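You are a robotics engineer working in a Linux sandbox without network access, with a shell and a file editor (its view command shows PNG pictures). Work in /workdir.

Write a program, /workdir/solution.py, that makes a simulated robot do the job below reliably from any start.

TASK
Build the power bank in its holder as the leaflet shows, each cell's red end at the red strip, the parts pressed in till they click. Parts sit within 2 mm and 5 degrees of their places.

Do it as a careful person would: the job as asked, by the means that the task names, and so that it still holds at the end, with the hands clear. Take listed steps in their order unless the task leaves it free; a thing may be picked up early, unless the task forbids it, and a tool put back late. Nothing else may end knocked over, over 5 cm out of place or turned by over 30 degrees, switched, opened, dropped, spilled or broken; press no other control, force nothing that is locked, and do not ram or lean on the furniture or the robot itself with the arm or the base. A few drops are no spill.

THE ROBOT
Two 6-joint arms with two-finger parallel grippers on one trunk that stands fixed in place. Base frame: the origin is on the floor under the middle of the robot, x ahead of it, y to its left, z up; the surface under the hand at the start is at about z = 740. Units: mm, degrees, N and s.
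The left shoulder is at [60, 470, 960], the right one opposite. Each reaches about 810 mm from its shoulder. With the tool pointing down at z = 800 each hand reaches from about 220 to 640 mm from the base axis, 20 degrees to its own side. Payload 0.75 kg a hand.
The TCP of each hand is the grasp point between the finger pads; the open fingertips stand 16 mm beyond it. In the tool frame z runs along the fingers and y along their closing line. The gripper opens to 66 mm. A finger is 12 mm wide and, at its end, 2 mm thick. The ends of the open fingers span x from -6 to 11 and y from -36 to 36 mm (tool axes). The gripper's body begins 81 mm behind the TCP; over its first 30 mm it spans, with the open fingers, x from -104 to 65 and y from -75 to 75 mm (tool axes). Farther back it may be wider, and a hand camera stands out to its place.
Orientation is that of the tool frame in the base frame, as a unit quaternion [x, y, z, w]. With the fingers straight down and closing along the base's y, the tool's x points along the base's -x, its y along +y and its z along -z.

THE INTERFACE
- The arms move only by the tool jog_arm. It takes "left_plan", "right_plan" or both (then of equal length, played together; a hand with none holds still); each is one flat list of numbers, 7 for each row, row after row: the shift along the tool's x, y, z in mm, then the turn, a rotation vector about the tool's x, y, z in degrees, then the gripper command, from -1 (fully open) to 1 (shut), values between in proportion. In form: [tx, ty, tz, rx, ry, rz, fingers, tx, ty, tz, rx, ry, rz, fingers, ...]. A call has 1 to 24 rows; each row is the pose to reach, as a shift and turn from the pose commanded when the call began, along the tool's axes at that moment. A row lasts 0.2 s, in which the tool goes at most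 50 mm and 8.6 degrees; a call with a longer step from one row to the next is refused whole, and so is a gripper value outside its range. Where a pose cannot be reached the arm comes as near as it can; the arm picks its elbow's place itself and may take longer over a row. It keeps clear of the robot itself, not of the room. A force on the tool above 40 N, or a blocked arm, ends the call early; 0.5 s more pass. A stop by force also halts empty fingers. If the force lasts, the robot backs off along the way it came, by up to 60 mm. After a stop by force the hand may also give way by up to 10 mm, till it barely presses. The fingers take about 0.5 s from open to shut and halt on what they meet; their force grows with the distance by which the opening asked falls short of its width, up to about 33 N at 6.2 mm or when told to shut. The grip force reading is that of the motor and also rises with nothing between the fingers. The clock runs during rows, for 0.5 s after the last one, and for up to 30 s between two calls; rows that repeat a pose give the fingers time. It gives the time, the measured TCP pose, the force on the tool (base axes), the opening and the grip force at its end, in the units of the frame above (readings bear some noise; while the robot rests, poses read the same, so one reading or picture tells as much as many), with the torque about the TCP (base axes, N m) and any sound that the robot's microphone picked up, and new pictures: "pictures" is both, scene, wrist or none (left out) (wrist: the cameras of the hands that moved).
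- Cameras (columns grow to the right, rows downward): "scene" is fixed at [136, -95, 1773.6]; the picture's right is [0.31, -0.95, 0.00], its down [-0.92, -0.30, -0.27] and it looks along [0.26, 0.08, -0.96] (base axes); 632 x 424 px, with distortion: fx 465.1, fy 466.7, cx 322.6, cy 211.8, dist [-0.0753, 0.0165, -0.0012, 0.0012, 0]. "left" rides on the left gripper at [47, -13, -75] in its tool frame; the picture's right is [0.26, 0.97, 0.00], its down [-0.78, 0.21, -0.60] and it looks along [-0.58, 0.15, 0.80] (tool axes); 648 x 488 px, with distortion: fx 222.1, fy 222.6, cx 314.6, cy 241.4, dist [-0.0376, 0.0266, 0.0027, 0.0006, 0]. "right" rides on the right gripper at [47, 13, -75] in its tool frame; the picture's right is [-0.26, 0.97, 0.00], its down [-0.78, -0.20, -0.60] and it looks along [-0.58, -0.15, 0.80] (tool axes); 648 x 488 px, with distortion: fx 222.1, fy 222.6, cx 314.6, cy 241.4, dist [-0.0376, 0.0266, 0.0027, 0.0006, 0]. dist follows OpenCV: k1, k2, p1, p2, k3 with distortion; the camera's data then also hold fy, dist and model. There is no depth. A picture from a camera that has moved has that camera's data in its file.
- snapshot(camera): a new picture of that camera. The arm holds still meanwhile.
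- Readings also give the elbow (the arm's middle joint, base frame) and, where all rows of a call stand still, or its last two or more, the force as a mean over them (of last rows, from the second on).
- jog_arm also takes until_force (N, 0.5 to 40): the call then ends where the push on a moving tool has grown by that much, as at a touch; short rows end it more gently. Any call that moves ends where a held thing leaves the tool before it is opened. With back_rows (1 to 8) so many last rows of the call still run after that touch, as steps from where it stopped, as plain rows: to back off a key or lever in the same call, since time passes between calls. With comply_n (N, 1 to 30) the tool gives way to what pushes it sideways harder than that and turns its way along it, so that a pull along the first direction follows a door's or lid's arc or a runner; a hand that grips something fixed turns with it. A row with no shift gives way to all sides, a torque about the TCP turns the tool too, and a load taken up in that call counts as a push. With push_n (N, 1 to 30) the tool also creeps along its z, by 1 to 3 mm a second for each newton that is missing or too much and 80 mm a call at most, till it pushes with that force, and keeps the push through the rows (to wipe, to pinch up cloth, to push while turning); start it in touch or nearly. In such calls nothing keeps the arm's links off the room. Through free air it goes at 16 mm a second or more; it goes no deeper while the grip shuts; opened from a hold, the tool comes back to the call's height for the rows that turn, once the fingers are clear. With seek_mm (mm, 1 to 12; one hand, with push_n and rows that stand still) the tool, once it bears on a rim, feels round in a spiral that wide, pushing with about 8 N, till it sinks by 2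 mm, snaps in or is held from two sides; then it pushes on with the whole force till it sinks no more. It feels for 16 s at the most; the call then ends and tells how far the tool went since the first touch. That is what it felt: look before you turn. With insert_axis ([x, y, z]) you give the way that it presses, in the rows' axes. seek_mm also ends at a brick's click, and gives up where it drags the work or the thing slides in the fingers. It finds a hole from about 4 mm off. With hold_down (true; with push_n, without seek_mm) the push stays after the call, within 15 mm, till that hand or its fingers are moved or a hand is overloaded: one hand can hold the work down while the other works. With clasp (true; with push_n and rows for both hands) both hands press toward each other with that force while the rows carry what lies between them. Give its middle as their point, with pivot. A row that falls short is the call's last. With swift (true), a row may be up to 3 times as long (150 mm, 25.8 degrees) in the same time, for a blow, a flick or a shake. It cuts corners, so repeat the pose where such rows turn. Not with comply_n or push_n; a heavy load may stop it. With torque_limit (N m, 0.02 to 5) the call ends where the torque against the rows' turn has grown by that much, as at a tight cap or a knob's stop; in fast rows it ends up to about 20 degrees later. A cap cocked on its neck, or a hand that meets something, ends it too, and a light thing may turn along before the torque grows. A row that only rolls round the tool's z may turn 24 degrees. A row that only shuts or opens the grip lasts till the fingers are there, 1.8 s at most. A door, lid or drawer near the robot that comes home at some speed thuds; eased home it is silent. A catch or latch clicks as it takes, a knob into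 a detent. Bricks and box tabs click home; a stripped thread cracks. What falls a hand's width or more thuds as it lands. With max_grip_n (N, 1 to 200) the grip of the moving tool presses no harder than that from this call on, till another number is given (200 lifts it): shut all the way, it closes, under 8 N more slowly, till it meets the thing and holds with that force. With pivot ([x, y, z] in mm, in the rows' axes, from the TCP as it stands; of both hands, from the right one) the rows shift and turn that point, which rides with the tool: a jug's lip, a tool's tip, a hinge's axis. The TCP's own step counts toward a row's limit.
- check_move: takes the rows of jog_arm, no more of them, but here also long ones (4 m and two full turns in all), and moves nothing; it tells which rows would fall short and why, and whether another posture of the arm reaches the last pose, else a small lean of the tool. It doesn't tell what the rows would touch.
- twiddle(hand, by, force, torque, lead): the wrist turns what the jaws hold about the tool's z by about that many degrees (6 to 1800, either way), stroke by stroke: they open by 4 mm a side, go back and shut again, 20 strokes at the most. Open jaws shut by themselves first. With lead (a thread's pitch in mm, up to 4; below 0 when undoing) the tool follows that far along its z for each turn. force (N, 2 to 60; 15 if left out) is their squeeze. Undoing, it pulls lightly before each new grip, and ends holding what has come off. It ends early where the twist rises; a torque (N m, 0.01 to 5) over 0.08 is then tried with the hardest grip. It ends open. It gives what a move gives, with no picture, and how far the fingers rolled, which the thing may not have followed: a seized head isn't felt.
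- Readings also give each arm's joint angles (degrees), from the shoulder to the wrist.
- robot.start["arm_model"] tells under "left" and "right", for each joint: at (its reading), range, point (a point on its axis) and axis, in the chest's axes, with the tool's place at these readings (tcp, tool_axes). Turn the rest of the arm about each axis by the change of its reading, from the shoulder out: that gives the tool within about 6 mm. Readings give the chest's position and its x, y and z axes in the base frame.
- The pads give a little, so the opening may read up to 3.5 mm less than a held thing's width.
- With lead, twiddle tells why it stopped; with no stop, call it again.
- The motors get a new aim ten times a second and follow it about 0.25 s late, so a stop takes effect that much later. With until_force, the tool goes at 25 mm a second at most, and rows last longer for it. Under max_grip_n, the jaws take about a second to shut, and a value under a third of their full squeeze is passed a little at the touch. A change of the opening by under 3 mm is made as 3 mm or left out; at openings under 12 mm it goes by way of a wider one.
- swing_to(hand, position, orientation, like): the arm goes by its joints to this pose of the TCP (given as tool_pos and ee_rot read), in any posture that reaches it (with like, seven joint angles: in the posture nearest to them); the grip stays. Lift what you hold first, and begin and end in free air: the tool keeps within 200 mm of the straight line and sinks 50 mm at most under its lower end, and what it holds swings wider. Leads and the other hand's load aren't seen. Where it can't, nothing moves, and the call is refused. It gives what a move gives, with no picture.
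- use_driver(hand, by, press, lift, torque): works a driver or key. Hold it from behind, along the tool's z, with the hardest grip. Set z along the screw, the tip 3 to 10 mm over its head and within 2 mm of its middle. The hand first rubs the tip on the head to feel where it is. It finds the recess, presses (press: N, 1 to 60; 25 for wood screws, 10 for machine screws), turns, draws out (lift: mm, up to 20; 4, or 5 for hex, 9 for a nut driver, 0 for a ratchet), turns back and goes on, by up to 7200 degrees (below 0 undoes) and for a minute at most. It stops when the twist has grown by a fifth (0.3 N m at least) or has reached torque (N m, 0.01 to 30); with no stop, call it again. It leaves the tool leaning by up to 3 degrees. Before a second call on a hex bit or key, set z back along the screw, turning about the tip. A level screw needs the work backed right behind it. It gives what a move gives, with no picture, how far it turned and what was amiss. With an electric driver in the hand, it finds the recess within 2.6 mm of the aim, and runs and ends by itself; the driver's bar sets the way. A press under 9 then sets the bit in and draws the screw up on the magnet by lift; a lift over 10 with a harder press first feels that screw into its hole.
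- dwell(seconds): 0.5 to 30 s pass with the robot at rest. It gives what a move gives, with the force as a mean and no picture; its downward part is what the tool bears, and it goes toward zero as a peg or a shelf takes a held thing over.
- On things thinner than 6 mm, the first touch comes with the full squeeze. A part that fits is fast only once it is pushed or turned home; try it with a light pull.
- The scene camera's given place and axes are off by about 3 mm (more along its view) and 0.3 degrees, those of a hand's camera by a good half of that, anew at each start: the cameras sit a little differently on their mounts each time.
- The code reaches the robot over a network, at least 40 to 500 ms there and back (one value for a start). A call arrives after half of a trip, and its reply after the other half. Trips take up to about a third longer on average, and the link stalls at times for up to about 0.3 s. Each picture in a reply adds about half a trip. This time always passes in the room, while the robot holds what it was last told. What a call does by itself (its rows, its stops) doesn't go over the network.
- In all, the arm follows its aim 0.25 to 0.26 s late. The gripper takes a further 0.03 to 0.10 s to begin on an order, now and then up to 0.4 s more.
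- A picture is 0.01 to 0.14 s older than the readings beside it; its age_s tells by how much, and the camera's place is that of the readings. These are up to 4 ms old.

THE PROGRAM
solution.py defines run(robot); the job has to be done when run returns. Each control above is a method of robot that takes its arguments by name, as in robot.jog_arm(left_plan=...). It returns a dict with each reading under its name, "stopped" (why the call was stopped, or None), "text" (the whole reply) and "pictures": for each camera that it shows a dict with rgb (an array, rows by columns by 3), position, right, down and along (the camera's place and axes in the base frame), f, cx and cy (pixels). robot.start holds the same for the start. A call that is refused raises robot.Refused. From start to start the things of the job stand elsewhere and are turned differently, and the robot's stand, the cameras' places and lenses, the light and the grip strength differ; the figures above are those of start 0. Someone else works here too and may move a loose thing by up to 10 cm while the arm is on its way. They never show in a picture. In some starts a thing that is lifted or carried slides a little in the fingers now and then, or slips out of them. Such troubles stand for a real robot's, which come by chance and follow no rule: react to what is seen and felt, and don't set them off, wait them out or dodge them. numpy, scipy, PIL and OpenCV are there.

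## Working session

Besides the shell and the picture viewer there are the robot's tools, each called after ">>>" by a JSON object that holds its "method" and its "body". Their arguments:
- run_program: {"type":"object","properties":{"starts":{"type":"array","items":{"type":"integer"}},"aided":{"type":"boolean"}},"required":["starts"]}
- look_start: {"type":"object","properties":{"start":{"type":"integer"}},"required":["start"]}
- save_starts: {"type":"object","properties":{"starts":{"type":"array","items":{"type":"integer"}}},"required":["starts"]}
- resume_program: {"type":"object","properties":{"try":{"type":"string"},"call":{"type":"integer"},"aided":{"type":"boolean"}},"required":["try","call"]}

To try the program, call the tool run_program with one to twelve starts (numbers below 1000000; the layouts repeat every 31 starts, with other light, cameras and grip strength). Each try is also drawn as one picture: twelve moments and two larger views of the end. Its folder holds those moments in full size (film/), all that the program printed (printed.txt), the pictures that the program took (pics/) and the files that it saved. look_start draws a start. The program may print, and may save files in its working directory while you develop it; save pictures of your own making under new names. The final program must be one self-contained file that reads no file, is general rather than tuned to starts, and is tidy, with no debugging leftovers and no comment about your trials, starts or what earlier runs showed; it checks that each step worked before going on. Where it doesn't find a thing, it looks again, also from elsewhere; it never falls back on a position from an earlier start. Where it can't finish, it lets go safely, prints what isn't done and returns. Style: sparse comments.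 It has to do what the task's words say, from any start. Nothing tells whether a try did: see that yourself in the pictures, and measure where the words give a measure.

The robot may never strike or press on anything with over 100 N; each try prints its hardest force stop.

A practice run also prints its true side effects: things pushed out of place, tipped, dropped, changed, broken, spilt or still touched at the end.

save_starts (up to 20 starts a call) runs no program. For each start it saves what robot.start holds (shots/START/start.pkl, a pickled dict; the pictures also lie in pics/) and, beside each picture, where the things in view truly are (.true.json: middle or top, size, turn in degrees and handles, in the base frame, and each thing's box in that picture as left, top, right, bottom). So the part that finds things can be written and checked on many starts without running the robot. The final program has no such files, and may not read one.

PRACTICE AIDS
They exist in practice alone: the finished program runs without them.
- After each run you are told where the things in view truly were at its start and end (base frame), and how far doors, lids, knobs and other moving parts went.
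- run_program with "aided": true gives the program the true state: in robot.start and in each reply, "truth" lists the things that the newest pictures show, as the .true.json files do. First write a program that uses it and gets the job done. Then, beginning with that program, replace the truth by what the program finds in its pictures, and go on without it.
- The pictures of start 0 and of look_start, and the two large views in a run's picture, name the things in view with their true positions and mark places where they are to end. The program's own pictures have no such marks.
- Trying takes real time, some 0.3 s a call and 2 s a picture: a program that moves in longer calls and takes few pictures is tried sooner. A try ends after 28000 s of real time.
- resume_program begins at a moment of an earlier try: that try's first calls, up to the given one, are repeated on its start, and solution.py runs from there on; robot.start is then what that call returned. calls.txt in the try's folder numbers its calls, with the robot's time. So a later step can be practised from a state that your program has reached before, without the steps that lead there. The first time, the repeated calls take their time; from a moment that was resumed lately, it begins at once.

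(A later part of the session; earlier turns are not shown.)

```bash
cd /workdir && cat src/f_bench.py src/g_plan.py
```

```text
# ---------------------------------------------------------------- the bench: what is where, and moving about

PARK = np.array([0, -10, 115, 0, 65, 0.0])
DOWN = np.diag([-1.0, 1, -1])
BEHIND = Shape([Solid([(x + 0.4 * z, y, z) for x in (215, 400) for y in (-600, 900) for z in (0, 300)], PALE, True)], 400)
STANCES = np.array([turn(Z * swing) @ turn(-Y * tilt) @ DOWN @ turn(Z * roll)
                    for swing in (0, -30, 30, -60, 60) for tilt in range(0, 55, 9) for roll in range(0, 360, 15)])
BESIDE = Shape([box(-300, 215, 530, 900, 0, 90, PALE, True)], 400)


def strain(q):
    """How awkward a posture is; endless where the joints do not allow it."""
    cost = (np.maximum(58 - q[..., 2], 0) / 12) ** 2 + (np.maximum(42 - q[..., 2], 0) / 3) ** 2 + (np.maximum(28 - q[..., 4], 0) / 8) ** 2 + \
        (np.maximum(q[..., 1] - 62, 0) / 4) ** 2 + (np.maximum(np.abs(q[..., 5]) - 158, 0) / 8) ** 2 + (q[..., 3] / 70) ** 2
    return np.where(((q > LOWEST) & (q < HIGHEST)).all(-1), cost, np.inf)


def pointed(arm, tip, tilt, roll=0.0, swing=0.0):
    """The tool with its tips at a point, leaning away from the shoulder."""
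    R = turn(Z * (heading(np.asarray(tip) - arm.shoulder) + swing)) @ turn(-Y * tilt) @ DOWN @ turn(Z * (roll + swing))
    return pose(tip - R @ TIP, R)


def lowest(bodies):
    return min(apply(b.T, b.shape.points)[:, 2].min() for b in bodies)


class Bench:
    def __init__(self, robot):
        self.robot, self.arms = robot, [Arm(robot, 'left'), Arm(robot, 'right')]
        self.holder, self.shell = (Body(SHAPES[name], flat(520, 0, TABLE, 0)) for name in ('holder', 'shell'))
        self.parts, self.stands, self.sightings, self.witness = [], [], [], None

    def other(self, arm):
        return self.arms[arm is self.arms[0]]

    def named(self, name):
        return next((p for p in self.parts if p.name == name), None)

    def things(self, but=None):
        return [self.holder, self.shell] + [p for p in self.parts if p is not but and all(p is not arm.held for arm in self.arms)]

    def landmarks(self, part=None):
        """The things to steer by at the holder, first the one that takes a part."""
        marks = [self.shell, self.holder] + [p for p in self.parts if p.seated]
        return sorted(marks, key=lambda b: not (part and part.name in SOCKETS and b.shape is SHAPES['charger']))

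    def obstacles(self, but=None):
        return self.things(but) + self.stands + [Body(BEHIND, self.holder.T), Body(BESIDE, self.holder.T)]

    def loaded(self, arm, T):
        return hand(T, max(arm.opening, arm.grip)) + ([Body(arm.held.shape, T @ arm.hold)] if arm.held else [])

    def way(self, arm, q):
        """A joint path to q that arches over what is in between."""
        around = self.obstacles() + self.loaded(self.other(arm), self.other(arm).tool)

        def room(posture):
            bodies = self.loaded(arm, arm.tool_at(posture))
            return min(clearance(bodies, around, 20), lowest(bodies) - TABLE - 14)
        ends = room(arm.q) - 2, room(q) - 2
        far, angle = gap(arm.tool, arm.tool_at(q))
        u = np.linspace(0, 1, int(max(far / 30, angle / 6, np.abs(q - arm.q).max() / 6)) + 4)[1:]
        u = (u + u * u * (3 - 2 * u)) / 2
        need = np.minimum(18, np.minimum(ends[0] + 2 * far * u, ends[1] + 2 * far * (1 - u)))
        best = None
        for lift, fold in ((0, 0), (3, 0), (6, 0), (10, 4), (15, 10), (22, 20), (32, 30)):
            path = arm.q + np.outer(u, q - arm.q) + np.outer(np.sin(np.pi * u).clip(0) ** 0.7, (0, -lift - fold / 2, fold, 0, 0, 0))
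            worst = min(room(p) - n for p, n in zip(path, need))
            if best is None or worst > best[0]:
                best = worst, path
            if worst >= 0:
                break
        return best[1]

    def travel(self, arm, goal, pictures='none'):
        q = arm.joints_for(goal) if np.ndim(goal) == 2 else goal
        if not np.isfinite(strain(q)):
            raise Setback('a pose is out of reach')
        if norm(arm.tool_at(q)[:3, 3] - arm.tool[:3, 3]) > 90:
            arm.local = np.eye(4)
        return move({arm: self.way(arm, q)}, pictures, wait=2)

    def park(self, arm):
        self.witness = None
        q = np.r_[PARK[:5], np.clip(arm.q[5], -150, 150)]
        if np.abs(q - arm.q).max() > 5:
            self.travel(arm, q)

    def viewpoint(self, arm, target, distance, direction, busy=()):
        """The cost and the posture at which the camera sees a point clear of the fingers, looking about along a direction."""
        R = np.tile(turn(Z * heading(target - arm.shoulder)) @ STANCES, (3, 1, 1))
        rays, farther = R @ arm.mount[:3, :3] @ unit(np.array([0, -0.4, 1])), np.repeat([0, 20, 45], len(STANCES))
        T = np.tile(np.eye(4), (len(R), 1, 1))
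        T[:, :3, :3], T[:, :3, 3] = R, target - rays * (distance + farther)[:, None] - R @ arm.mount[:3, 3]
        q, around = arm.joints_for(T), self.obstacles()
        cost = strain(q) + (norm(rays - unit(direction)) / 0.25) ** 2 + np.abs(q - arm.q).max(1) / 100 + farther / 20
        outline = np.vstack([apply(b.T, b.shape.points) for b in hand(np.eye(4), arm.grip)])
        cost[(T[:, 2, :3] @ outline.T).min(1) + T[:, 2, 3] < TABLE + 22] = np.inf
        for k in np.argsort(cost)[:200]:
            bodies = hand(T[k], arm.grip)
            if np.isfinite(cost[k]) and clearance(bodies, around, 11) > 10 and clearance(bodies, busy, 26) > 25:
                return cost[k], q[k]
        return np.inf, None

    def view(self, arm):
        other = self.other(arm)
        if arm.side not in arm.reply.get('pictures', {}) or arm.reply['t'] < other.reply['t']:
            reply = self.robot.snapshot(camera=arm.side)
            arm.reply = dict(arm.reply, t=max(arm.reply['t'], other.reply['t']), pictures=reply['pictures'])
            for listener in self.arms:
                listener.listen(reply)
        hands = hand(arm.tool, arm.opening)[:2] + hand(other.tool, other.opening)
        view = View(arm.reply['pictures'][arm.side], arm.camera_at(arm.q), arm.gain, hands)
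        arm.gain = view.gain
        return view

    def look(self, target, distance, direction=-Z, arms=None):
        """A view of a point, taken by the arm that does it best."""
        arms = arms or [arm for arm in self.arms if not arm.held]
        options = [(*self.viewpoint(arm, np.array(target, float), distance, direction), arm) for arm in arms]
        _, q, arm = min(options, key=lambda option: option[0] + 2 * (option[2].q[1] < 0))
        if q is None:
            raise Setback('no posture gives a view')
        self.park(self.other(arm))
        self.travel(arm, q, 'wrist')
        return self.view(arm)

    def scene(self, fitted):
        """All things, with only the given ones fitted."""
        for arm in self.arms:
            if arm.held:
                arm.held.T = arm.tool @ arm.hold
        bodies = [self.holder, self.shell] + self.parts
        for body in bodies:
            body.fitted = body in fitted
        return bodies

    # ------------------------------------------------------------ calibration

    def find_mount(self, arm):
        """Finds the camera's place on the hand from the outlines of the fingers."""
        views = []
        for arm.grip in (24, 45, OPEN):
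            send({arm: [arm.aim] * 3}, 'wrist')
            views.append(View(arm.reply['pictures'][arm.side], arm.mount, fingers=hand(np.eye(4), arm.opening, True)[:2]))
        Fit([(view, []) for view in views], [freedom(views, arm.mount[:3, 3], 2, 0.2)], (12, 5, 3))
        arm.mount = views[0].T

    def find_holder(self):
        for arm, y in itertools.product(self.arms, (0, 120, -120)):
            view = self.look((490, y, TABLE), 290, arms=[arm])
            view.cover([])
            kind = KINDS['holder']
            places = candidates(kind, kind.lies, [view], [], lambda p: norm(p[:, :2] - (500, 0)) < 300, 3)
            if self.sight(arm, [flat(*T[:2, 3], TABLE, heading(T[:3, 0])) for T in places]):
                self.holder.T = view.T @ self.sightings[0][2]
                self.holder.T = flat(*self.holder.T[:2, 3], TABLE, heading(self.holder.T[:3, 0]))
                return self.calibrate()
        raise GiveUp('the holder was not found')

    def sight(self, arm, guesses=None):
        """Fits the holder in the arm's picture, to learn from it where the arm truly is."""
        view, place, fits = self.view(arm), self.holder.T, []
        starts = {mover: mover.T for mover in [view] + view.fingers}
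        size, reaches = ((2.5, 0.8), (12, 5, 3)) if guesses is None else ((10, 3), (30, 12, 6, 3))
        for T in [place] if guesses is None else [G @ pose(Y * bays * 22) for G in guesses for bays in range(-2, 3)]:
            self.holder.T = self.shell.T = T
            fit = Fit([(view, self.scene([self.holder, self.shell]))],
                      [freedom(list(starts), arm.tip, *size), freedom([self.shell], self.shell.middle, (0.4, 0.4, 0), (0, 0, 0.2))], reaches)
            if share(self.holder) > 0.5 and self.holder.support + self.shell.support > 300:
                doubt = fit.doubt(view, self.holder.middle) + np.diag([0.3] * 3 + [0.15] * 3) ** 2
                fits.append((share(self.holder) + share(self.shell), inv(view.T) @ T, np.linalg.inv(np.linalg.cholesky(doubt))))
            for mover, start in starts.items():
                mover.T = start
        self.holder.T = self.shell.T = place
        if fits:
            self.sightings.append((arm, arm.q, *max(fits, key=lambda fit: fit[0])[1:]))
        return bool(fits)

    def calibrate(self):
        """Adjusts the arms' errors and the holder's place to all sightings of the holder."""
        count, start = len(ERROR_SIZES), self.holder.T
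        groups = [[np.array(column) for column in zip(*(s[1:] for s in self.sightings if s[0] is arm))] for arm in self.arms]

        def holder_at(x):
            return start @ flat(30 * x[-3], 30 * x[-2], 0, 5 * x[-1])

        def misses(x):
            found = [x]
            for k, (arm, group) in enumerate(zip(self.arms, groups)):
                if group:
                    q, relative, weight = group
                    E = arm.camera_at(q, x[k * count:(k + 1) * count] * ERROR_SIZES) @ relative @ inv(holder_at(x))
                    miss = np.c_[apply(E, self.holder.middle) - self.holder.middle, turn_of(E)]
                    found.append((weight @ miss[..., None]).ravel())
            return np.concatenate(found)
        x = np.r_[np.concatenate([arm.error / ERROR_SIZES for arm in self.arms]), 0, 0, 0]
        for _ in range(3):
            r = misses(x)
            J = np.array([(misses(x + 1e-3 * d) - r) / 1e-3 for d in np.eye(len(x))]).T
            w = np.where(np.arange(len(r)) < len(x), 1, (1 + (r / 4) ** 2) ** -0.25)
            x = x - np.linalg.lstsq(J * w[:, None], r * w, rcond=None)[0]
        for k, arm in enumerate(self.arms):
            arm.error = x[k * count:(k + 1) * count] * ERROR_SIZES
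        self.holder.T = self.shell.T = holder_at(x)

    def tour(self, arm):
        """Looks at the holder in several postures."""
        self.park(self.other(arm))
        stops = (-150, 0, 130), (-90, 30, 90), (-30, -30, 110), (30, 25, 90), (90, -30, 80), (150, 10, 100)
        for roll, swing, height in stops[::1 if arm.q[5] < 0 else -1]:
            tip = self.holder.middle + Z * (height - 15) - unit(self.holder.middle - arm.shoulder) * (1, 1, 0) * (20 + 60 * (abs(roll) < 60))
            options = np.array([arm.joints_for(pointed(arm, tip, tilt, roll, swing * s)) for tilt in range(10, 55, 5) for s in (1, 0.5, 0)])
            cost = strain(options) + np.arange(len(options)) * 0.1 + np.arange(len(options)) % 3
            if np.isfinite(cost.min()):
                self.travel(arm, options[cost.argmin()], 'wrist')
                if self.sight(arm, [self.holder.T] if sum(s[0] is arm for s in self.sightings) < 3 else None):
                    self.calibrate()

    # ------------------------------------------------------------ keeping track of the loose things

    def region(self, name):
        """Where on the table a kind of thing is looked for; the neighbour's kit and the leaflet lie beyond."""
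        x, y = self.holder.T[:2, 3]
        return lambda p: (p[:, 0] > 240) & (p[:, 0] < x + 210) & (p[:, 1] > y - 470) & (p[:, 1] < y + (540 if name == 'cell' else 345))

    def take_stock(self, views):
        """Checks the known things against the views and looks in them for the missing ones."""
        for part in [p for p in self.things()[2:] if not p.seated]:
            others, T = self.things(part), part.T
            for view in views:
                view.cover(others)
            if part.kind.marks.agreement(T[None], views)[1][0] > 0.5:
                refine(part, views, others, 2)
                if part.score < 0.35:
                    self.parts.remove(part)
        for name, kind in list(KINDS.items())[1:]:
            wanted, tray = kind.count - sum(p.name == name for p in self.parts), self.named('long tray')
            if wanted:
                hints = [tray.T @ flat(72, 0, 6, 90)] if tray and name == 'white strip' else []  # it shows little against its tray
                for part in search(name, views, self.things(), self.region(name), wanted, kind.lies[:2], hints):
                    if wanted and clearance([part], [b for b in self.things() if b.shape not in LEVELS or b.shape.radius < 110], 1) > -5:
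                        self.parts.append(part)
                        wanted -= 1

    def examine(self, part):
        """Looks closely at a part, from several sides where its top has to be told; false if it is not there."""
        kind, others, middle = part.kind, self.things(part), part.middle
        facing = part.T[:3, 1] * np.sign(part.T[0, 1]) * kind.thin
        view = self.look(middle, 105 + part.shape.radius / 2, facing - Z)
        found = search(part.name, [view], others, lambda p: norm((p - middle)[:, :2]) < 25 + part.shape.radius / 2, hints=[part.T])
        if found and 'strip' in part.name:  # its contacts look alike
            found = search(part.name, [view], others, None, hints=[found[0].T @ pose(X * shift) for shift in (0, -22, 22, -44, 44)])
        if not found:
            return False
        part.T = found[0].T
        if part.name in ('torch', 'gauge'):
            ways = [Part(part.name, flat(0, 0, 0, heading(max(part.T[:2, :3].T, key=norm)) + yaw) @ lie) for lie in kind.lies for yaw in range(0, 360, 90)]
            ways = [w for k, w in enumerate(ways) if all(gap(kind.likes(v.T, w.T), w.T)[1] > 5 for v in ways[:k])]
            totals, faced = np.zeros(len(ways)), []
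            for _ in range(5):
                level = part.foot
                for way in ways:
                    way.T = resting(way.shape, shifted(way.T, part.middle - way.middle), level)
                    refine(way, [view], others, 1.5, (8, 4, 3))
                totals += [way.score for way in ways]
                order = np.argsort(-totals)
                part.T = ways[order[0]].T
                if faced and totals[order[0]] - totals[order[1]] > 0.25:
                    break
                sides = [ways[k].T[:3, 2] * (1, 1, 0) for k in order] + [X, Y, -X, -Y]
                faced.append(next(unit(s) for s in sides if norm(s) > 0.5 and all(unit(s) @ f < 0.7 for f in faced[-3:])))
                view = self.look(part.middle, 105, -faced[-1] - Z)
                view.cover(others)
                refine(part, [view], others, 3, (16, 6, 3))
        return True

    def look_round(self, point):
        self.take_stock([self.look(point, 190, np.r_[slant, -1]) for slant in ((0.5, 0.3), (0, -0.3))])

    def survey(self, slant=(0, 0)):
        views = []
        for arm, (x, y) in itertools.product(self.arms, ((110, 40), (90, 230), (-120, 260), (-140, 40))):
            with contextlib.suppress(Setback):
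                views.append(self.look(self.holder.T[:3, 3] + (x, y * arm.sign, 0), 230, np.r_[slant, -1], None if arm.held else [arm]))
        self.take_stock(views)


# ---------------------------------------------------------------- planning how a part gets to its place

LEG = 6.0
LEANS = np.array([0, -5, 5, -10, 10, -16, 16])


class Step:
    """One arm with one grip, and the pose of the part at which it is taken or left."""

    def __init__(self, what, arm, grip, width, T, lean=0, taker=None):
        self.what, self.arm, self.grip, self.width, self.T, self.lean, self.taker = what, arm, grip, width, T, lean, taker


def nosed(T, angle):
    """A pose with its far end tipped down."""
    return turned(T, Y * angle, T[:3, 3])


def leaned(tools, angle):
    """Tool poses tipped sideways about their tips."""
    tips = apply(tools, TIP)
    R = Rotation.from_rotvec(unit(np.cross(Z, tools[..., :3, 1])).reshape(-1, 3) * angle, degrees=True).as_matrix()
    T = tools.copy()
    T[..., :3, :3] = R.reshape(tools.shape[:-2] + (3, 3)) @ tools[..., :3, :3]
    T[..., :3, 3] = tips - T[..., :3, :3] @ TIP
    return T


class Planner:
    """Finds the cheapest chain of grips, with rests on the lid and handovers in the air, from a part to its place."""

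    def __init__(self, bench, part, seat):
        self.bench, self.part, kind = bench, part, part.kind
        self.grips, self.widths, own = kind.grips, kind.widths, kind.costs
        self.bearer = next((arm for arm in bench.arms if arm.held is part), None)
        if self.bearer:
            self.grips, self.widths, own = np.r_[self.grips, [inv(self.bearer.hold)]], np.r_[self.widths, self.bearer.width], np.r_[own, 0]
        lid = bench.named('lid')
        yaws = range(0, 360, 20)
        rests = [resting(part.shape, lid.T @ flat(0, y, 0, yaw) @ rest, lid.T[2, 3] + 13) for y in (-30, 15, 55) for rest in kind.rests
                 for yaw in (yaws[:1] if part.name == 'button' and rest[2, 2] > 0.5 else yaws)
                 if part.name != 'cell' or abs(np.sin(np.radians(yaw))) < 0.7]
        self.poses = np.array([part.T, nosed(seat, kind.nose / 2)] + rests)[:, None] @ part.symmetries
        floors = np.array([part.foot, TABLE] + [lid.T[2, 3] + 13] * len(rests))
        self.cost = np.stack([self.effort(arm, self.poses[:, :, None] @ self.grips, floors[:, None, None]) for arm in bench.arms], 2)
        firsts = np.array([np.stack([self.effort(arm, leaned(self.poses[0, :, None] @ self.grips, lean), part.foot) for arm in bench.arms], 1) +
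                           abs(lean) / 2.5 for lean in LEANS])
        self.cost[0], self.leans = firsts.min(0), LEANS[firsts.argmin(0)]
        self.cost[1] = 2 * self.cost[1] + np.abs(apply(self.grips, TIP)[:, 0]) / 8 + 12 * (np.abs(apply(self.grips, TIP)[:, 0]) > 18) * (part.name == 'cell')
        self.cost += own
        self.checked, self.hop = set(), np.full((2, len(own), len(own)), np.inf)
        if kind.shape.radius > 30:
            self.airs = np.array([flat(x, y, 850, yaw) for x in (370, 430) for y in (-70, 0, 70) for yaw in range(0, 360, 30)])
            self.air = np.array([self.effort(arm, self.airs[:, None] @ self.grips, TABLE) for arm in bench.arms])
            normals = np.array([turn(Y * a) @ X for a in range(-40, 41, 8)])
            spans = np.array([np.vstack([apply(b.T, b.shape.points) for b in hand(g, 20)]) for g in self.grips]) @ normals.T
            apart = (spans.min(1)[:, None] - spans.max(1)).max(2)
            hop = (self.air[0][:, :, None] + self.air[1][:, None]).min(0) + np.where(np.maximum(apart, apart.T) > 10, LEG, np.inf)
            self.hop = np.array([hop, hop.T])

    def effort(self, arm, tools, floor):
        """The cost of each pose of the tool, as far as that can be told without looking at the things around it."""
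        up = tools[..., 2, :]
        tips = np.min([up[..., :3] @ (x, 0, 16) for x in (-2.2, 7.7)], 0) + up[..., 3] - np.abs(up[..., 1]) * (self.widths / 2 + 6)
        palm = (up[..., :3] @ PALM.points.T).min(-1) + up[..., 3]
        ok = (tips > floor + 0.7) & (palm > TABLE + 16) & (up[..., 2] < -0.5)
        T, cost = tools[ok], np.full(ok.shape, np.inf)
        tilt = np.degrees(np.arccos(-T[:, 2, 2].clip(-1, 1)))
        slant = np.degrees(np.arccos(T[:, 2, :3] @ unit(arm.mount[:3, 3] - TIP)))
        cost[ok] = np.maximum(strain(arm.joints_for(T)), strain(arm.joints_for(shifted(T, Z * 15)))) + \
            (tilt / 36) ** 2 + (slant / 55) ** 2 + (T[:, 2, 1] / 0.25) ** 2 + np.maximum(TABLE + 30 - palm[ok], 0) / 8
        return cost

    def fits(self, k, s, a, g):
        """Checks a grip against the things around a pose and adds the cost of a tight fit; false if that is news."""
        if (k, s, a, g) in self.checked:
            return True
        T, around = leaned(self.poses[k, s] @ self.grips[g], self.leans[s, a, g] * (k == 0)), self.bench.obstacles(self.part)
        if k == 1:
            drop = drop_for(self.bench, self.part, T, self.widths[g])
            extra = np.inf if drop is None else drop / (4 if self.part.name == 'cell' else 1)
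        else:
            bodies = [hand(shifted(T, Z * up), self.widths[g] + 9) for up in (0, 12)]
            room = min(min(clearance(b[:2], around), clearance(b[2:], around, 10) - 4) for b in bodies)
            extra = np.inf if room < 0.5 else (6 - room) ** 2 / 6
        self.checked.add((k, s, a, g))
        self.cost[k, s, a, g] += extra
        return extra < 0.3

    def plan(self):
        """The steps to the part's place, or None."""
        while True:
            cost = self.cost.min(1)
            holding = [cost[1]]
            for _ in range(3):
                lying = (cost[2:] + holding[-1]).min((1, 2), initial=np.inf)
                rested = (cost[2:] + lying[:, None, None] + LEG).min(0, initial=np.inf)
                holding.append(np.minimum.reduce([cost[1], rested, (self.hop + holding[-1][::-1, None]).min(2)]))
            steps, uses = [], []

            def use(what, k, a, g):
                s = self.cost[k, :, a, g].argmin()
                uses.append((k, s, a, g))
                steps.append(Step(what, self.bench.arms[a], self.grips[g], self.widths[g], self.poses[k, s], self.leans[s, a, g] * (k == 0)))

            def take(k, then):
                a, g = np.unravel_index((cost[k] + then).argmin(), then.shape)
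                use('pick', k, a, g)
                return a, g
            a, g = (self.bench.arms.index(self.bearer), len(self.grips) - 1) if self.bearer else take(0, holding[-1])
            if not np.isfinite(holding[-1][a, g] + (0 if self.bearer else cost[0, a, g])):
                return None
            for then in holding[-2::-1]:
                rested = cost[2:, a, g] + (cost[2:] + then).min((1, 2), initial=np.inf) + LEG
                passed = self.hop[a, g] + then[1 - a]
                if cost[1, a, g] <= min(rested.min(initial=np.inf), passed.min()):
                    break
                if rested.min(initial=np.inf) < passed.min():
                    use('rest', rested.argmin() + 2, a, g)
                    a, g = take(rested.argmin() + 2, then)
                else:
                    h = passed.argmin()
                    T = self.airs[(self.air[a, :, g] + self.air[1 - a, :, h]).argmin()]
                    taker = Step('take', self.bench.arms[1 - a], self.grips[h], self.widths[h], T)
                    steps.append(Step('pass', self.bench.arms[a], self.grips[g], self.widths[g], T, taker=taker))
                    a, g = 1 - a, h
            use('seat', 1, a, g)
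            if all([self.fits(*u) for u in uses]):
                return steps


def drop_for(bench, part, T, width, more=0):
    """How far above its place a part has to be let go for the fingers to have room."""
    around = bench.obstacles(part)
    for drop in np.arange(0, part.kind.drop + more + 0.1, 1.0):
        bodies = hand(shifted(T, Z * drop), width + 2)
        if clearance(bodies[:2], around, 2) > 0.3 and clearance(bodies[2:], around) > 4:
            return drop
    return None
```

```bash
cd /workdir && cat src/h_hands.py
```

```text
# ---------------------------------------------------------------- taking and leaving parts

FORCES = (10, 18, 25, 31, 37)
DITHERS = np.array([(0, 0, 0), (0, 0, 0), (0.7, 0, 0), (-0.7, 0, 0), (0, 0.7, 0), (0, -0.7, 0), (0, 0, 0)])


def hover(arm, T, height):
    """Joint angles above a pose, drawn in toward the shoulder where the arm would be too straight."""
    inward = unit((arm.shoulder - T[:3, 3]) * (1, 1, 0))
    q = arm.joints_for(np.array([shifted(T, Z * height + inward * d) for d in range(0, 60, 3)]))
    return q[(strain(q) + np.arange(len(q)) * 0.5).argmin()]


def glide(arm, T, pictures='none', step=5, free=True):
    return move({arm: arm.line(T, step)}, pictures, free)


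def rise(arm, height, pictures='none'):
    """Straight up out of the work, then on to a height."""
    path = np.vstack([arm.line(shifted(arm.tool, Z * min(height, 18)), 5), hover(arm, arm.tool, height)])
    return move({arm: path}, pictures, free=False)


def settle_at(arm, T, within=0.6, tries=3):
    for _ in range(tries):
        if norm(arm.tip - apply(T, TIP)) > within:
            move({arm: arm.joints_for(T)})


def squeeze(arm, grip, pictures='none'):
    arm.grip = grip
    return send({arm: [arm.aim] * 3}, pictures)


def let_go(arm, room=8):
    part = arm.held
    part.T, arm.held = arm.tool @ arm.hold, None
    squeeze(arm, arm.width + room)


def in_hand(bench, arm, loose):
    """How a held part may shift; its own hand sees a thin one only edge-on, and cannot tell."""
    axes, loose = arm.tool[:3, :3].T, 0.05 if arm.held.kind.thin and not bench.witness else loose
    return freedom([arm.held], arm.tip, axes * [[1.5 * loose], [0.2], [1.5 * loose]], axes * [[0.7], [3 * loose], [0.7]])


def gripped(arm):
    return max(arm.width - 4, 0.35) < arm.opening < arm.width + 2.5


def check_grip(arm):
    if not gripped(arm):
        raise Setback(f'the {arm.held.name} is not in the fingers as it should be')


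def views_for(bench, arm):
    """The hand's view and that of the other hand if it watches, with the freedom of the latter."""
    views = [bench.view(a) for a in (arm, bench.witness) if a]
    return views, [freedom([v], arm.tip, 0.4, 0.15) for v in views[1:]]


def find_hold(bench, arm, loose=1.0):
    """Fits the held part in the pictures."""
    check_grip(arm)
    (views, freedoms), part = views_for(bench, arm), arm.held
    for size, reaches in ((loose, (10 * len(views), 5, 3)), (3, (30, 10, 5, 3))):
        bodies = bench.scene([part])
        Fit([(view, bodies) for view in views], [in_hand(bench, arm, size)] + freedoms, reaches)
        if share(part) > 0.35:
            arm.hold = inv(arm.tool) @ part.T
            return
    raise Setback(f'the {part.name} is not seen in the fingers')


def take_bearing(bench, arm, marks, size=1.0):
    """Fits the given things and the held part in the pictures, and corrects the arm's pose by them."""
    (views, freedoms), held = views_for(bench, arm), [arm.held] if arm.held else []
    view, camera, places, bodies = views[0], views[0].T, [b.T for b in marks], bench.scene(marks + held)
    freedoms += [freedom([view] + view.fingers + held, arm.tip, size, size / 3)] + [in_hand(bench, arm, 0.4) for _ in held]
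    freedoms += [freedom([b], b.middle, 0.5 if b is bench.holder else 0.25, (0, 0, 0.3)) for b in marks[1:]]
    Fit([(v, bodies) for v in views], freedoms, (20, 8, 3) if size > 2 else (9, 5, 3))
    for body, T in zip(marks, places):
        body.T = T
    if sum(b.support for b in marks) < max(100, 0.25 * sum(b.seen for b in marks)):
        return False
    if held and share(arm.held) > 0.3:
        arm.hold = inv(view.T @ inv(camera) @ arm.tool) @ arm.held.T
    arm.local = view.T @ inv(camera) @ arm.local
    return True


def post_witness(bench, arm, place, marks):
    """Sends the other hand to watch a long part from the side as it goes in."""
    other, target = bench.other(arm), place[:3, 3] + Z * 15
    away = unit((target - other.shoulder) * (1, 1, 0))
    across = unit(np.cross(place[:3, 0], Z))
    busy = bench.loaded(arm, arm.tool) + bench.loaded(arm, place @ inv(arm.hold))
    _, q = bench.viewpoint(other, target, 200, across * np.sign(across @ away) + 0.4 * away - Z * 1.1, busy)
    if q is not None:
        bench.travel(other, q, 'wrist')
        if take_bearing(bench, other, marks, 3):
            bench.witness = other


def pick(bench, part, step, giver=None):
    arm, views = step.arm, []
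    part.T = part.kind.likes(giver.tool @ giver.hold if giver else part.T, step.T)
    others, goal = bench.things(part), leaned(part.T @ step.grip, step.lean)
    up = -goal[:3, 2] if giver else Z
    aside = goal[:3, :2] @ (-22, -24 * arm.sign) * (1, 1, 0)
    arm.grip = min(step.width + 24, OPEN)
    bench.travel(arm, hover(arm, shifted(goal, aside), 42), 'wrist')
    for size, height in ((4, 18), (1.5, 5)):
        views.append(bench.view(arm))
        views[-1].cover(others)
        refine(part, views, others, size, (20, 8, 3) if size > 2 else (10, 5, 3), True)
        goal = leaned(part.T @ step.grip, step.lean)
        if part.score < 0.4 or not np.isfinite(strain(arm.joints_for(goal))):
            raise Setback(f'the {part.name} is not where it was')
        arm.grip = step.width + 9
        glide(arm, shifted(goal, up * height), 'wrist' if size > 2 else 'none')
    settle_at(arm, shifted(goal, up * height), 1.2, 1)
    deep = shifted(goal, -Z) if giver else goal
    glide(arm, deep, step=3)
    settle_at(arm, deep, 0.9, 2)
    off = inv(arm.tool) @ goal
    off = shifted(turned(np.eye(4), Y * turn_of(off), TIP), (apply(off, TIP) - TIP) * (1, 0, 1))
    arm.held, arm.hold, arm.width = part, off @ inv(step.grip), step.width
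    squeeze(arm, 0)
    check_grip(arm)
    if giver:
        let_go(giver, 14)
        glide(giver, giver.tool @ pose(-Z * 45), step=10, free=False)
        bench.park(giver)
    rise(arm, 5 if giver else 35, 'wrist')
    find_hold(bench, arm)


def hand_over(bench, part, step):
    bench.travel(step.arm, step.T @ inv(step.arm.hold))
    check_grip(step.arm)
    pick(bench, part, step.taker, step.arm)


def rest(bench, part, step):
    """Puts the held part down on the lid, to take it anew."""
    arm = step.arm
    bench.travel(arm, hover(arm, step.T @ inv(arm.hold), 15), 'wrist')
    check_grip(arm)
    if not take_bearing(bench, arm, [bench.named('lid')], 3):
        bench.parts.remove(bench.named('lid'))
        raise Setback('the lid is not where it was')
    glide(arm, shifted(step.T, Z * 4) @ inv(arm.hold))
    glide(arm, shifted(step.T, -Z * 0.8) @ inv(arm.hold), step=2, free=False)
    let_go(arm, 10)
    part.T = resting(part.shape, part.T, apply(step.T, part.shape.points)[:, 2].min())
    rise(arm, 35)


def set_down(bench, arm):
    """Puts the held part on a free spot of the table, as it is held."""
    part, around = arm.held, bench.obstacles()
    spots = [shifted(turned(arm.tool, Z * yaw, arm.tip), (x, y, 0) - arm.tip)
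             for x in range(300, 500, 30) for y in range(-240, 241, 30) for yaw in (0, -30, 30)]
    spots = [shifted(T, Z * (TABLE + 0.5 - lowest(bench.loaded(arm, T)))) for T in spots]
    for T in sorted(spots, key=lambda T: strain(arm.joints_for(T))):
        if clearance(bench.loaded(arm, T), around, 26) > 25:
            bench.travel(arm, hover(arm, T, 20))
            glide(arm, T, step=3, free=False)
            let_go(arm, 14)
            return rise(arm, 40)
    raise Setback('no spot is free')


def load(arm, forces, pictures='none'):
    """Bears down with the tips, which are in touch, by steps of force till something clicks; then eases off again."""
    start, lead, low = arm.aim, arm.give(arm.q, -Z), 0
    try:
        for force in forces:
            if not arm.clicked:
                send({arm: start + np.outer(np.linspace(low, force, 4)[1:], lead)}, pictures)
                low = force
        if low:
            send({arm: start + np.outer((low / 2, 0), lead)})
    except Setback:
        pass


def pressing(bench, points):
    """The arm that reaches some points best with shut fingers, and its pose at the first of them."""
    def cost(option):
        arm, T = option
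        return max(strain(arm.joints_for(shifted(T, p - points[0]))) for p in points) + \
            (angle_between(T[:3, 2], -Z) / 20) ** 2 + 0.5 * (arm.q[1] < 0)
    arm, T = min(((arm, pointed(arm, points[0], tilt)) for arm in bench.arms for tilt in range(0, 52, 4)), key=cost)
    arm.grip = 0
    return arm, T


def touch(bench, arm, T, marks):
    """Sets the fingers' ends on the surface at the tips of a pose."""
    T = shifted(T, Z * (5 * abs(T[2, 0]) + 2 * abs(T[2, 1])))
    if gap(arm.tool, T)[0] > 35:
        bench.park(bench.other(arm))
        bench.travel(arm, shifted(T, Z * 10), 'wrist')
    else:
        glide(arm, shifted(T, Z * 8), 'wrist')
    if not take_bearing(bench, arm, marks, 2.5):
        raise Setback('the work is not seen')
    glide(arm, shifted(T, Z * 4), step=2)
    settle_at(arm, shifted(T, Z * 4), 0.8)
    glide(arm, shifted(T, -Z * 2), step=2, free=False)
    return T


def press(bench, arm, T, marks):
    """Presses on a part that lies in its place; true if it clicks."""
    arm.clicked = False
    touch(bench, arm, T, marks)
    load(arm, FORCES)
    rise(arm, 20)
    return arm.clicked


def line_up(bench, arm, marks, T):
    """Brings the held part to a pose by what the camera shows."""
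    for _ in range(2):
        check_grip(arm)
        take_bearing(bench, arm, marks)
        goal = T @ inv(arm.hold)
        if norm((arm.tip - apply(goal, TIP)) * (1, 1, 0.3)) < 0.8 and gap(arm.tool, goal)[1] < 1:
            return
        glide(arm, goal, step=3)
        settle_at(arm, goal, 0.7, 2)


def offset_in_touch(bench, arm, marks, place):
    """How far the held part's middle and its ends are from their places; since it touches, it cannot be lower than those."""
    check_grip(arm)
    take_bearing(bench, arm, marks)
    T, shape = arm.tool @ arm.hold, arm.held.shape
    ray = apply(T, shape.middle) - arm.camera_at(arm.q)[:3, 3]
    T = shifted(T, ray / ray[2] * np.clip(place[2, 3] + 0.3 - T[2, 3], 0, 2.5))
    arm.hold = inv(arm.tool) @ T
    points = np.outer((0, -1, 1), X * shape.high[0])
    return apply(T, points) - apply(place, points)


def way_in(part, place, drop, outward):
    """The poses through which a part goes into its place, from just above it."""
    entry = part.kind.entry
    if part.name == 'cell':  # the red end first, and against its strip
        stops = (-3.5, 8, entry + 8), (-3.5, 8, entry + 0.5), (2, 8, entry + 0.5), (2, 4, entry - 5), (0, 2, drop)
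        return [shifted(nosed(place, angle), (x, 0, z)) for x, angle, z in stops]
    if 'strip' in part.name:  # down on the ribs, and along them to the wall
        stops = (-1.2, entry + 2.5), (-1.2, entry - 2.5), (2, entry - 3.5), (1.5, entry - 6), (0.5, drop - 1)
        return [shifted(place, (outward * x, 0.7, z)) for x, z in stops]
    stops = [entry + 2.5, entry - 3] + [drop - 1] * part.kind.thin
    return [shifted(place, Z * z) for z in stops]


def follow(arm, poses, pictures='none'):
    """Takes the held part slowly through poses."""
    tools = [arm.tool] + [T @ inv(arm.hold) for T in poses]
    move({arm: np.vstack([arm.line(B, 2, A) for A, B in zip(tools, tools[1:])])}, pictures, free=False)


def seat(bench, part, step):
    arm, kind, marks, hold = step.arm, part.kind, bench.landmarks(part), step.arm.hold
    bench.travel(arm, hover(arm, step.T @ inv(hold), kind.entry + 22), 'wrist')
    find_hold(bench, arm)
    if not take_bearing(bench, arm, marks, 3):
        raise Setback('the shell is not seen')
    if kind.thin:
        post_witness(bench, arm, step.T, marks)
        find_hold(bench, arm)
    place = nosed(kind.likes(step.T, step.T @ inv(hold) @ arm.hold), -kind.nose / 2)
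    drop = drop_for(bench, part, place @ inv(arm.hold), arm.width, 3) if kind.entry > 5 else 0
    if drop is None or not np.isfinite(strain(arm.joints_for(place @ inv(arm.hold)))) or gap(hold, arm.hold)[1] > 12:
        raise Setback(f'the {part.name} has shifted in the fingers')
    way = way_in(part, place, drop, np.sign(place[0, 3] - bench.shell.T[0, 3]))
    glide(arm, shifted(way[0], Z * 5) @ inv(arm.hold), 'wrist')
    arm.clicked, pressed = False, 0
    for dither in DITHERS:
        line_up(bench, arm, marks, shifted(way[0], dither))
        follow(arm, [shifted(T, dither) for T in way[1:]])
        load(arm, [5] * (part.name != 'cell'))
        off = offset_in_touch(bench, arm, marks, place)
        if arm.clicked or norm(off[0, :2]) < 2 and off[0, 2] < drop + 3 and off[:, 2].max() < max(drop + 5, kind.entry - 4):
            load(arm, FORCES[:1 if kind.thin else None] * (part.name != 'cell'))
            pressed += 1
            if arm.clicked or kind.entry > 5:
                break
        glide(arm, shifted(arm.tool, Z * (kind.entry + 4 - off[:, 2].min())), 'wrist', 3, False)
        if part.name == 'button' and pressed == 3:  # its ends look alike, but only one of them fits
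            arm.hold, part.symmetries = arm.hold @ (kind.symmetries[1] if (arm.tool @ arm.hold)[2, 2] > 0 else UPRIGHT), kind.symmetries[::2]
            raise Setback('the button is upside down')
    else:
        part.failures += 1
        raise Setback(f'the {part.name} does not go in')
    let_go(arm, 4 if part.name == 'cell' else 8)
    rise(arm, 20)
    arm.swing(arm.aim)
    if part.name == 'cell' and not arm.clicked:
        arm.grip = 8
        if not any(press(bench, arm, shifted(arm.tool, place[:3, 3] + (x, 0, 8.1) - arm.tip), marks) for x in (0, -12, 12)):
            raise Setback('the cell does not click')
    rise(arm, 30)
    part.T = place
    if kind.thin:
        confirm(bench, part, marks)
    part.seated = True


def confirm(bench, part, marks):
    """Makes sure by a look that a part which does not click stands in its place."""
    place, across = part.T, part.T[:3, 1]
    view = bench.look(part.middle, 130, across * np.sign(across @ (part.middle - bench.shell.middle)) - 1.2 * Z)
    Fit([(view, bench.scene(marks + [part]))], [freedom([view], part.middle, 3, 1), freedom([part], part.middle, 1.5, 1.5)], (20, 8, 3))
    if share(part) < 0.4 or gap(part.T, place)[0] > 2 or gap(part.T, place)[1] > 6:
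        raise Setback(f'the {part.name} is not in its place')
    part.T = place
```

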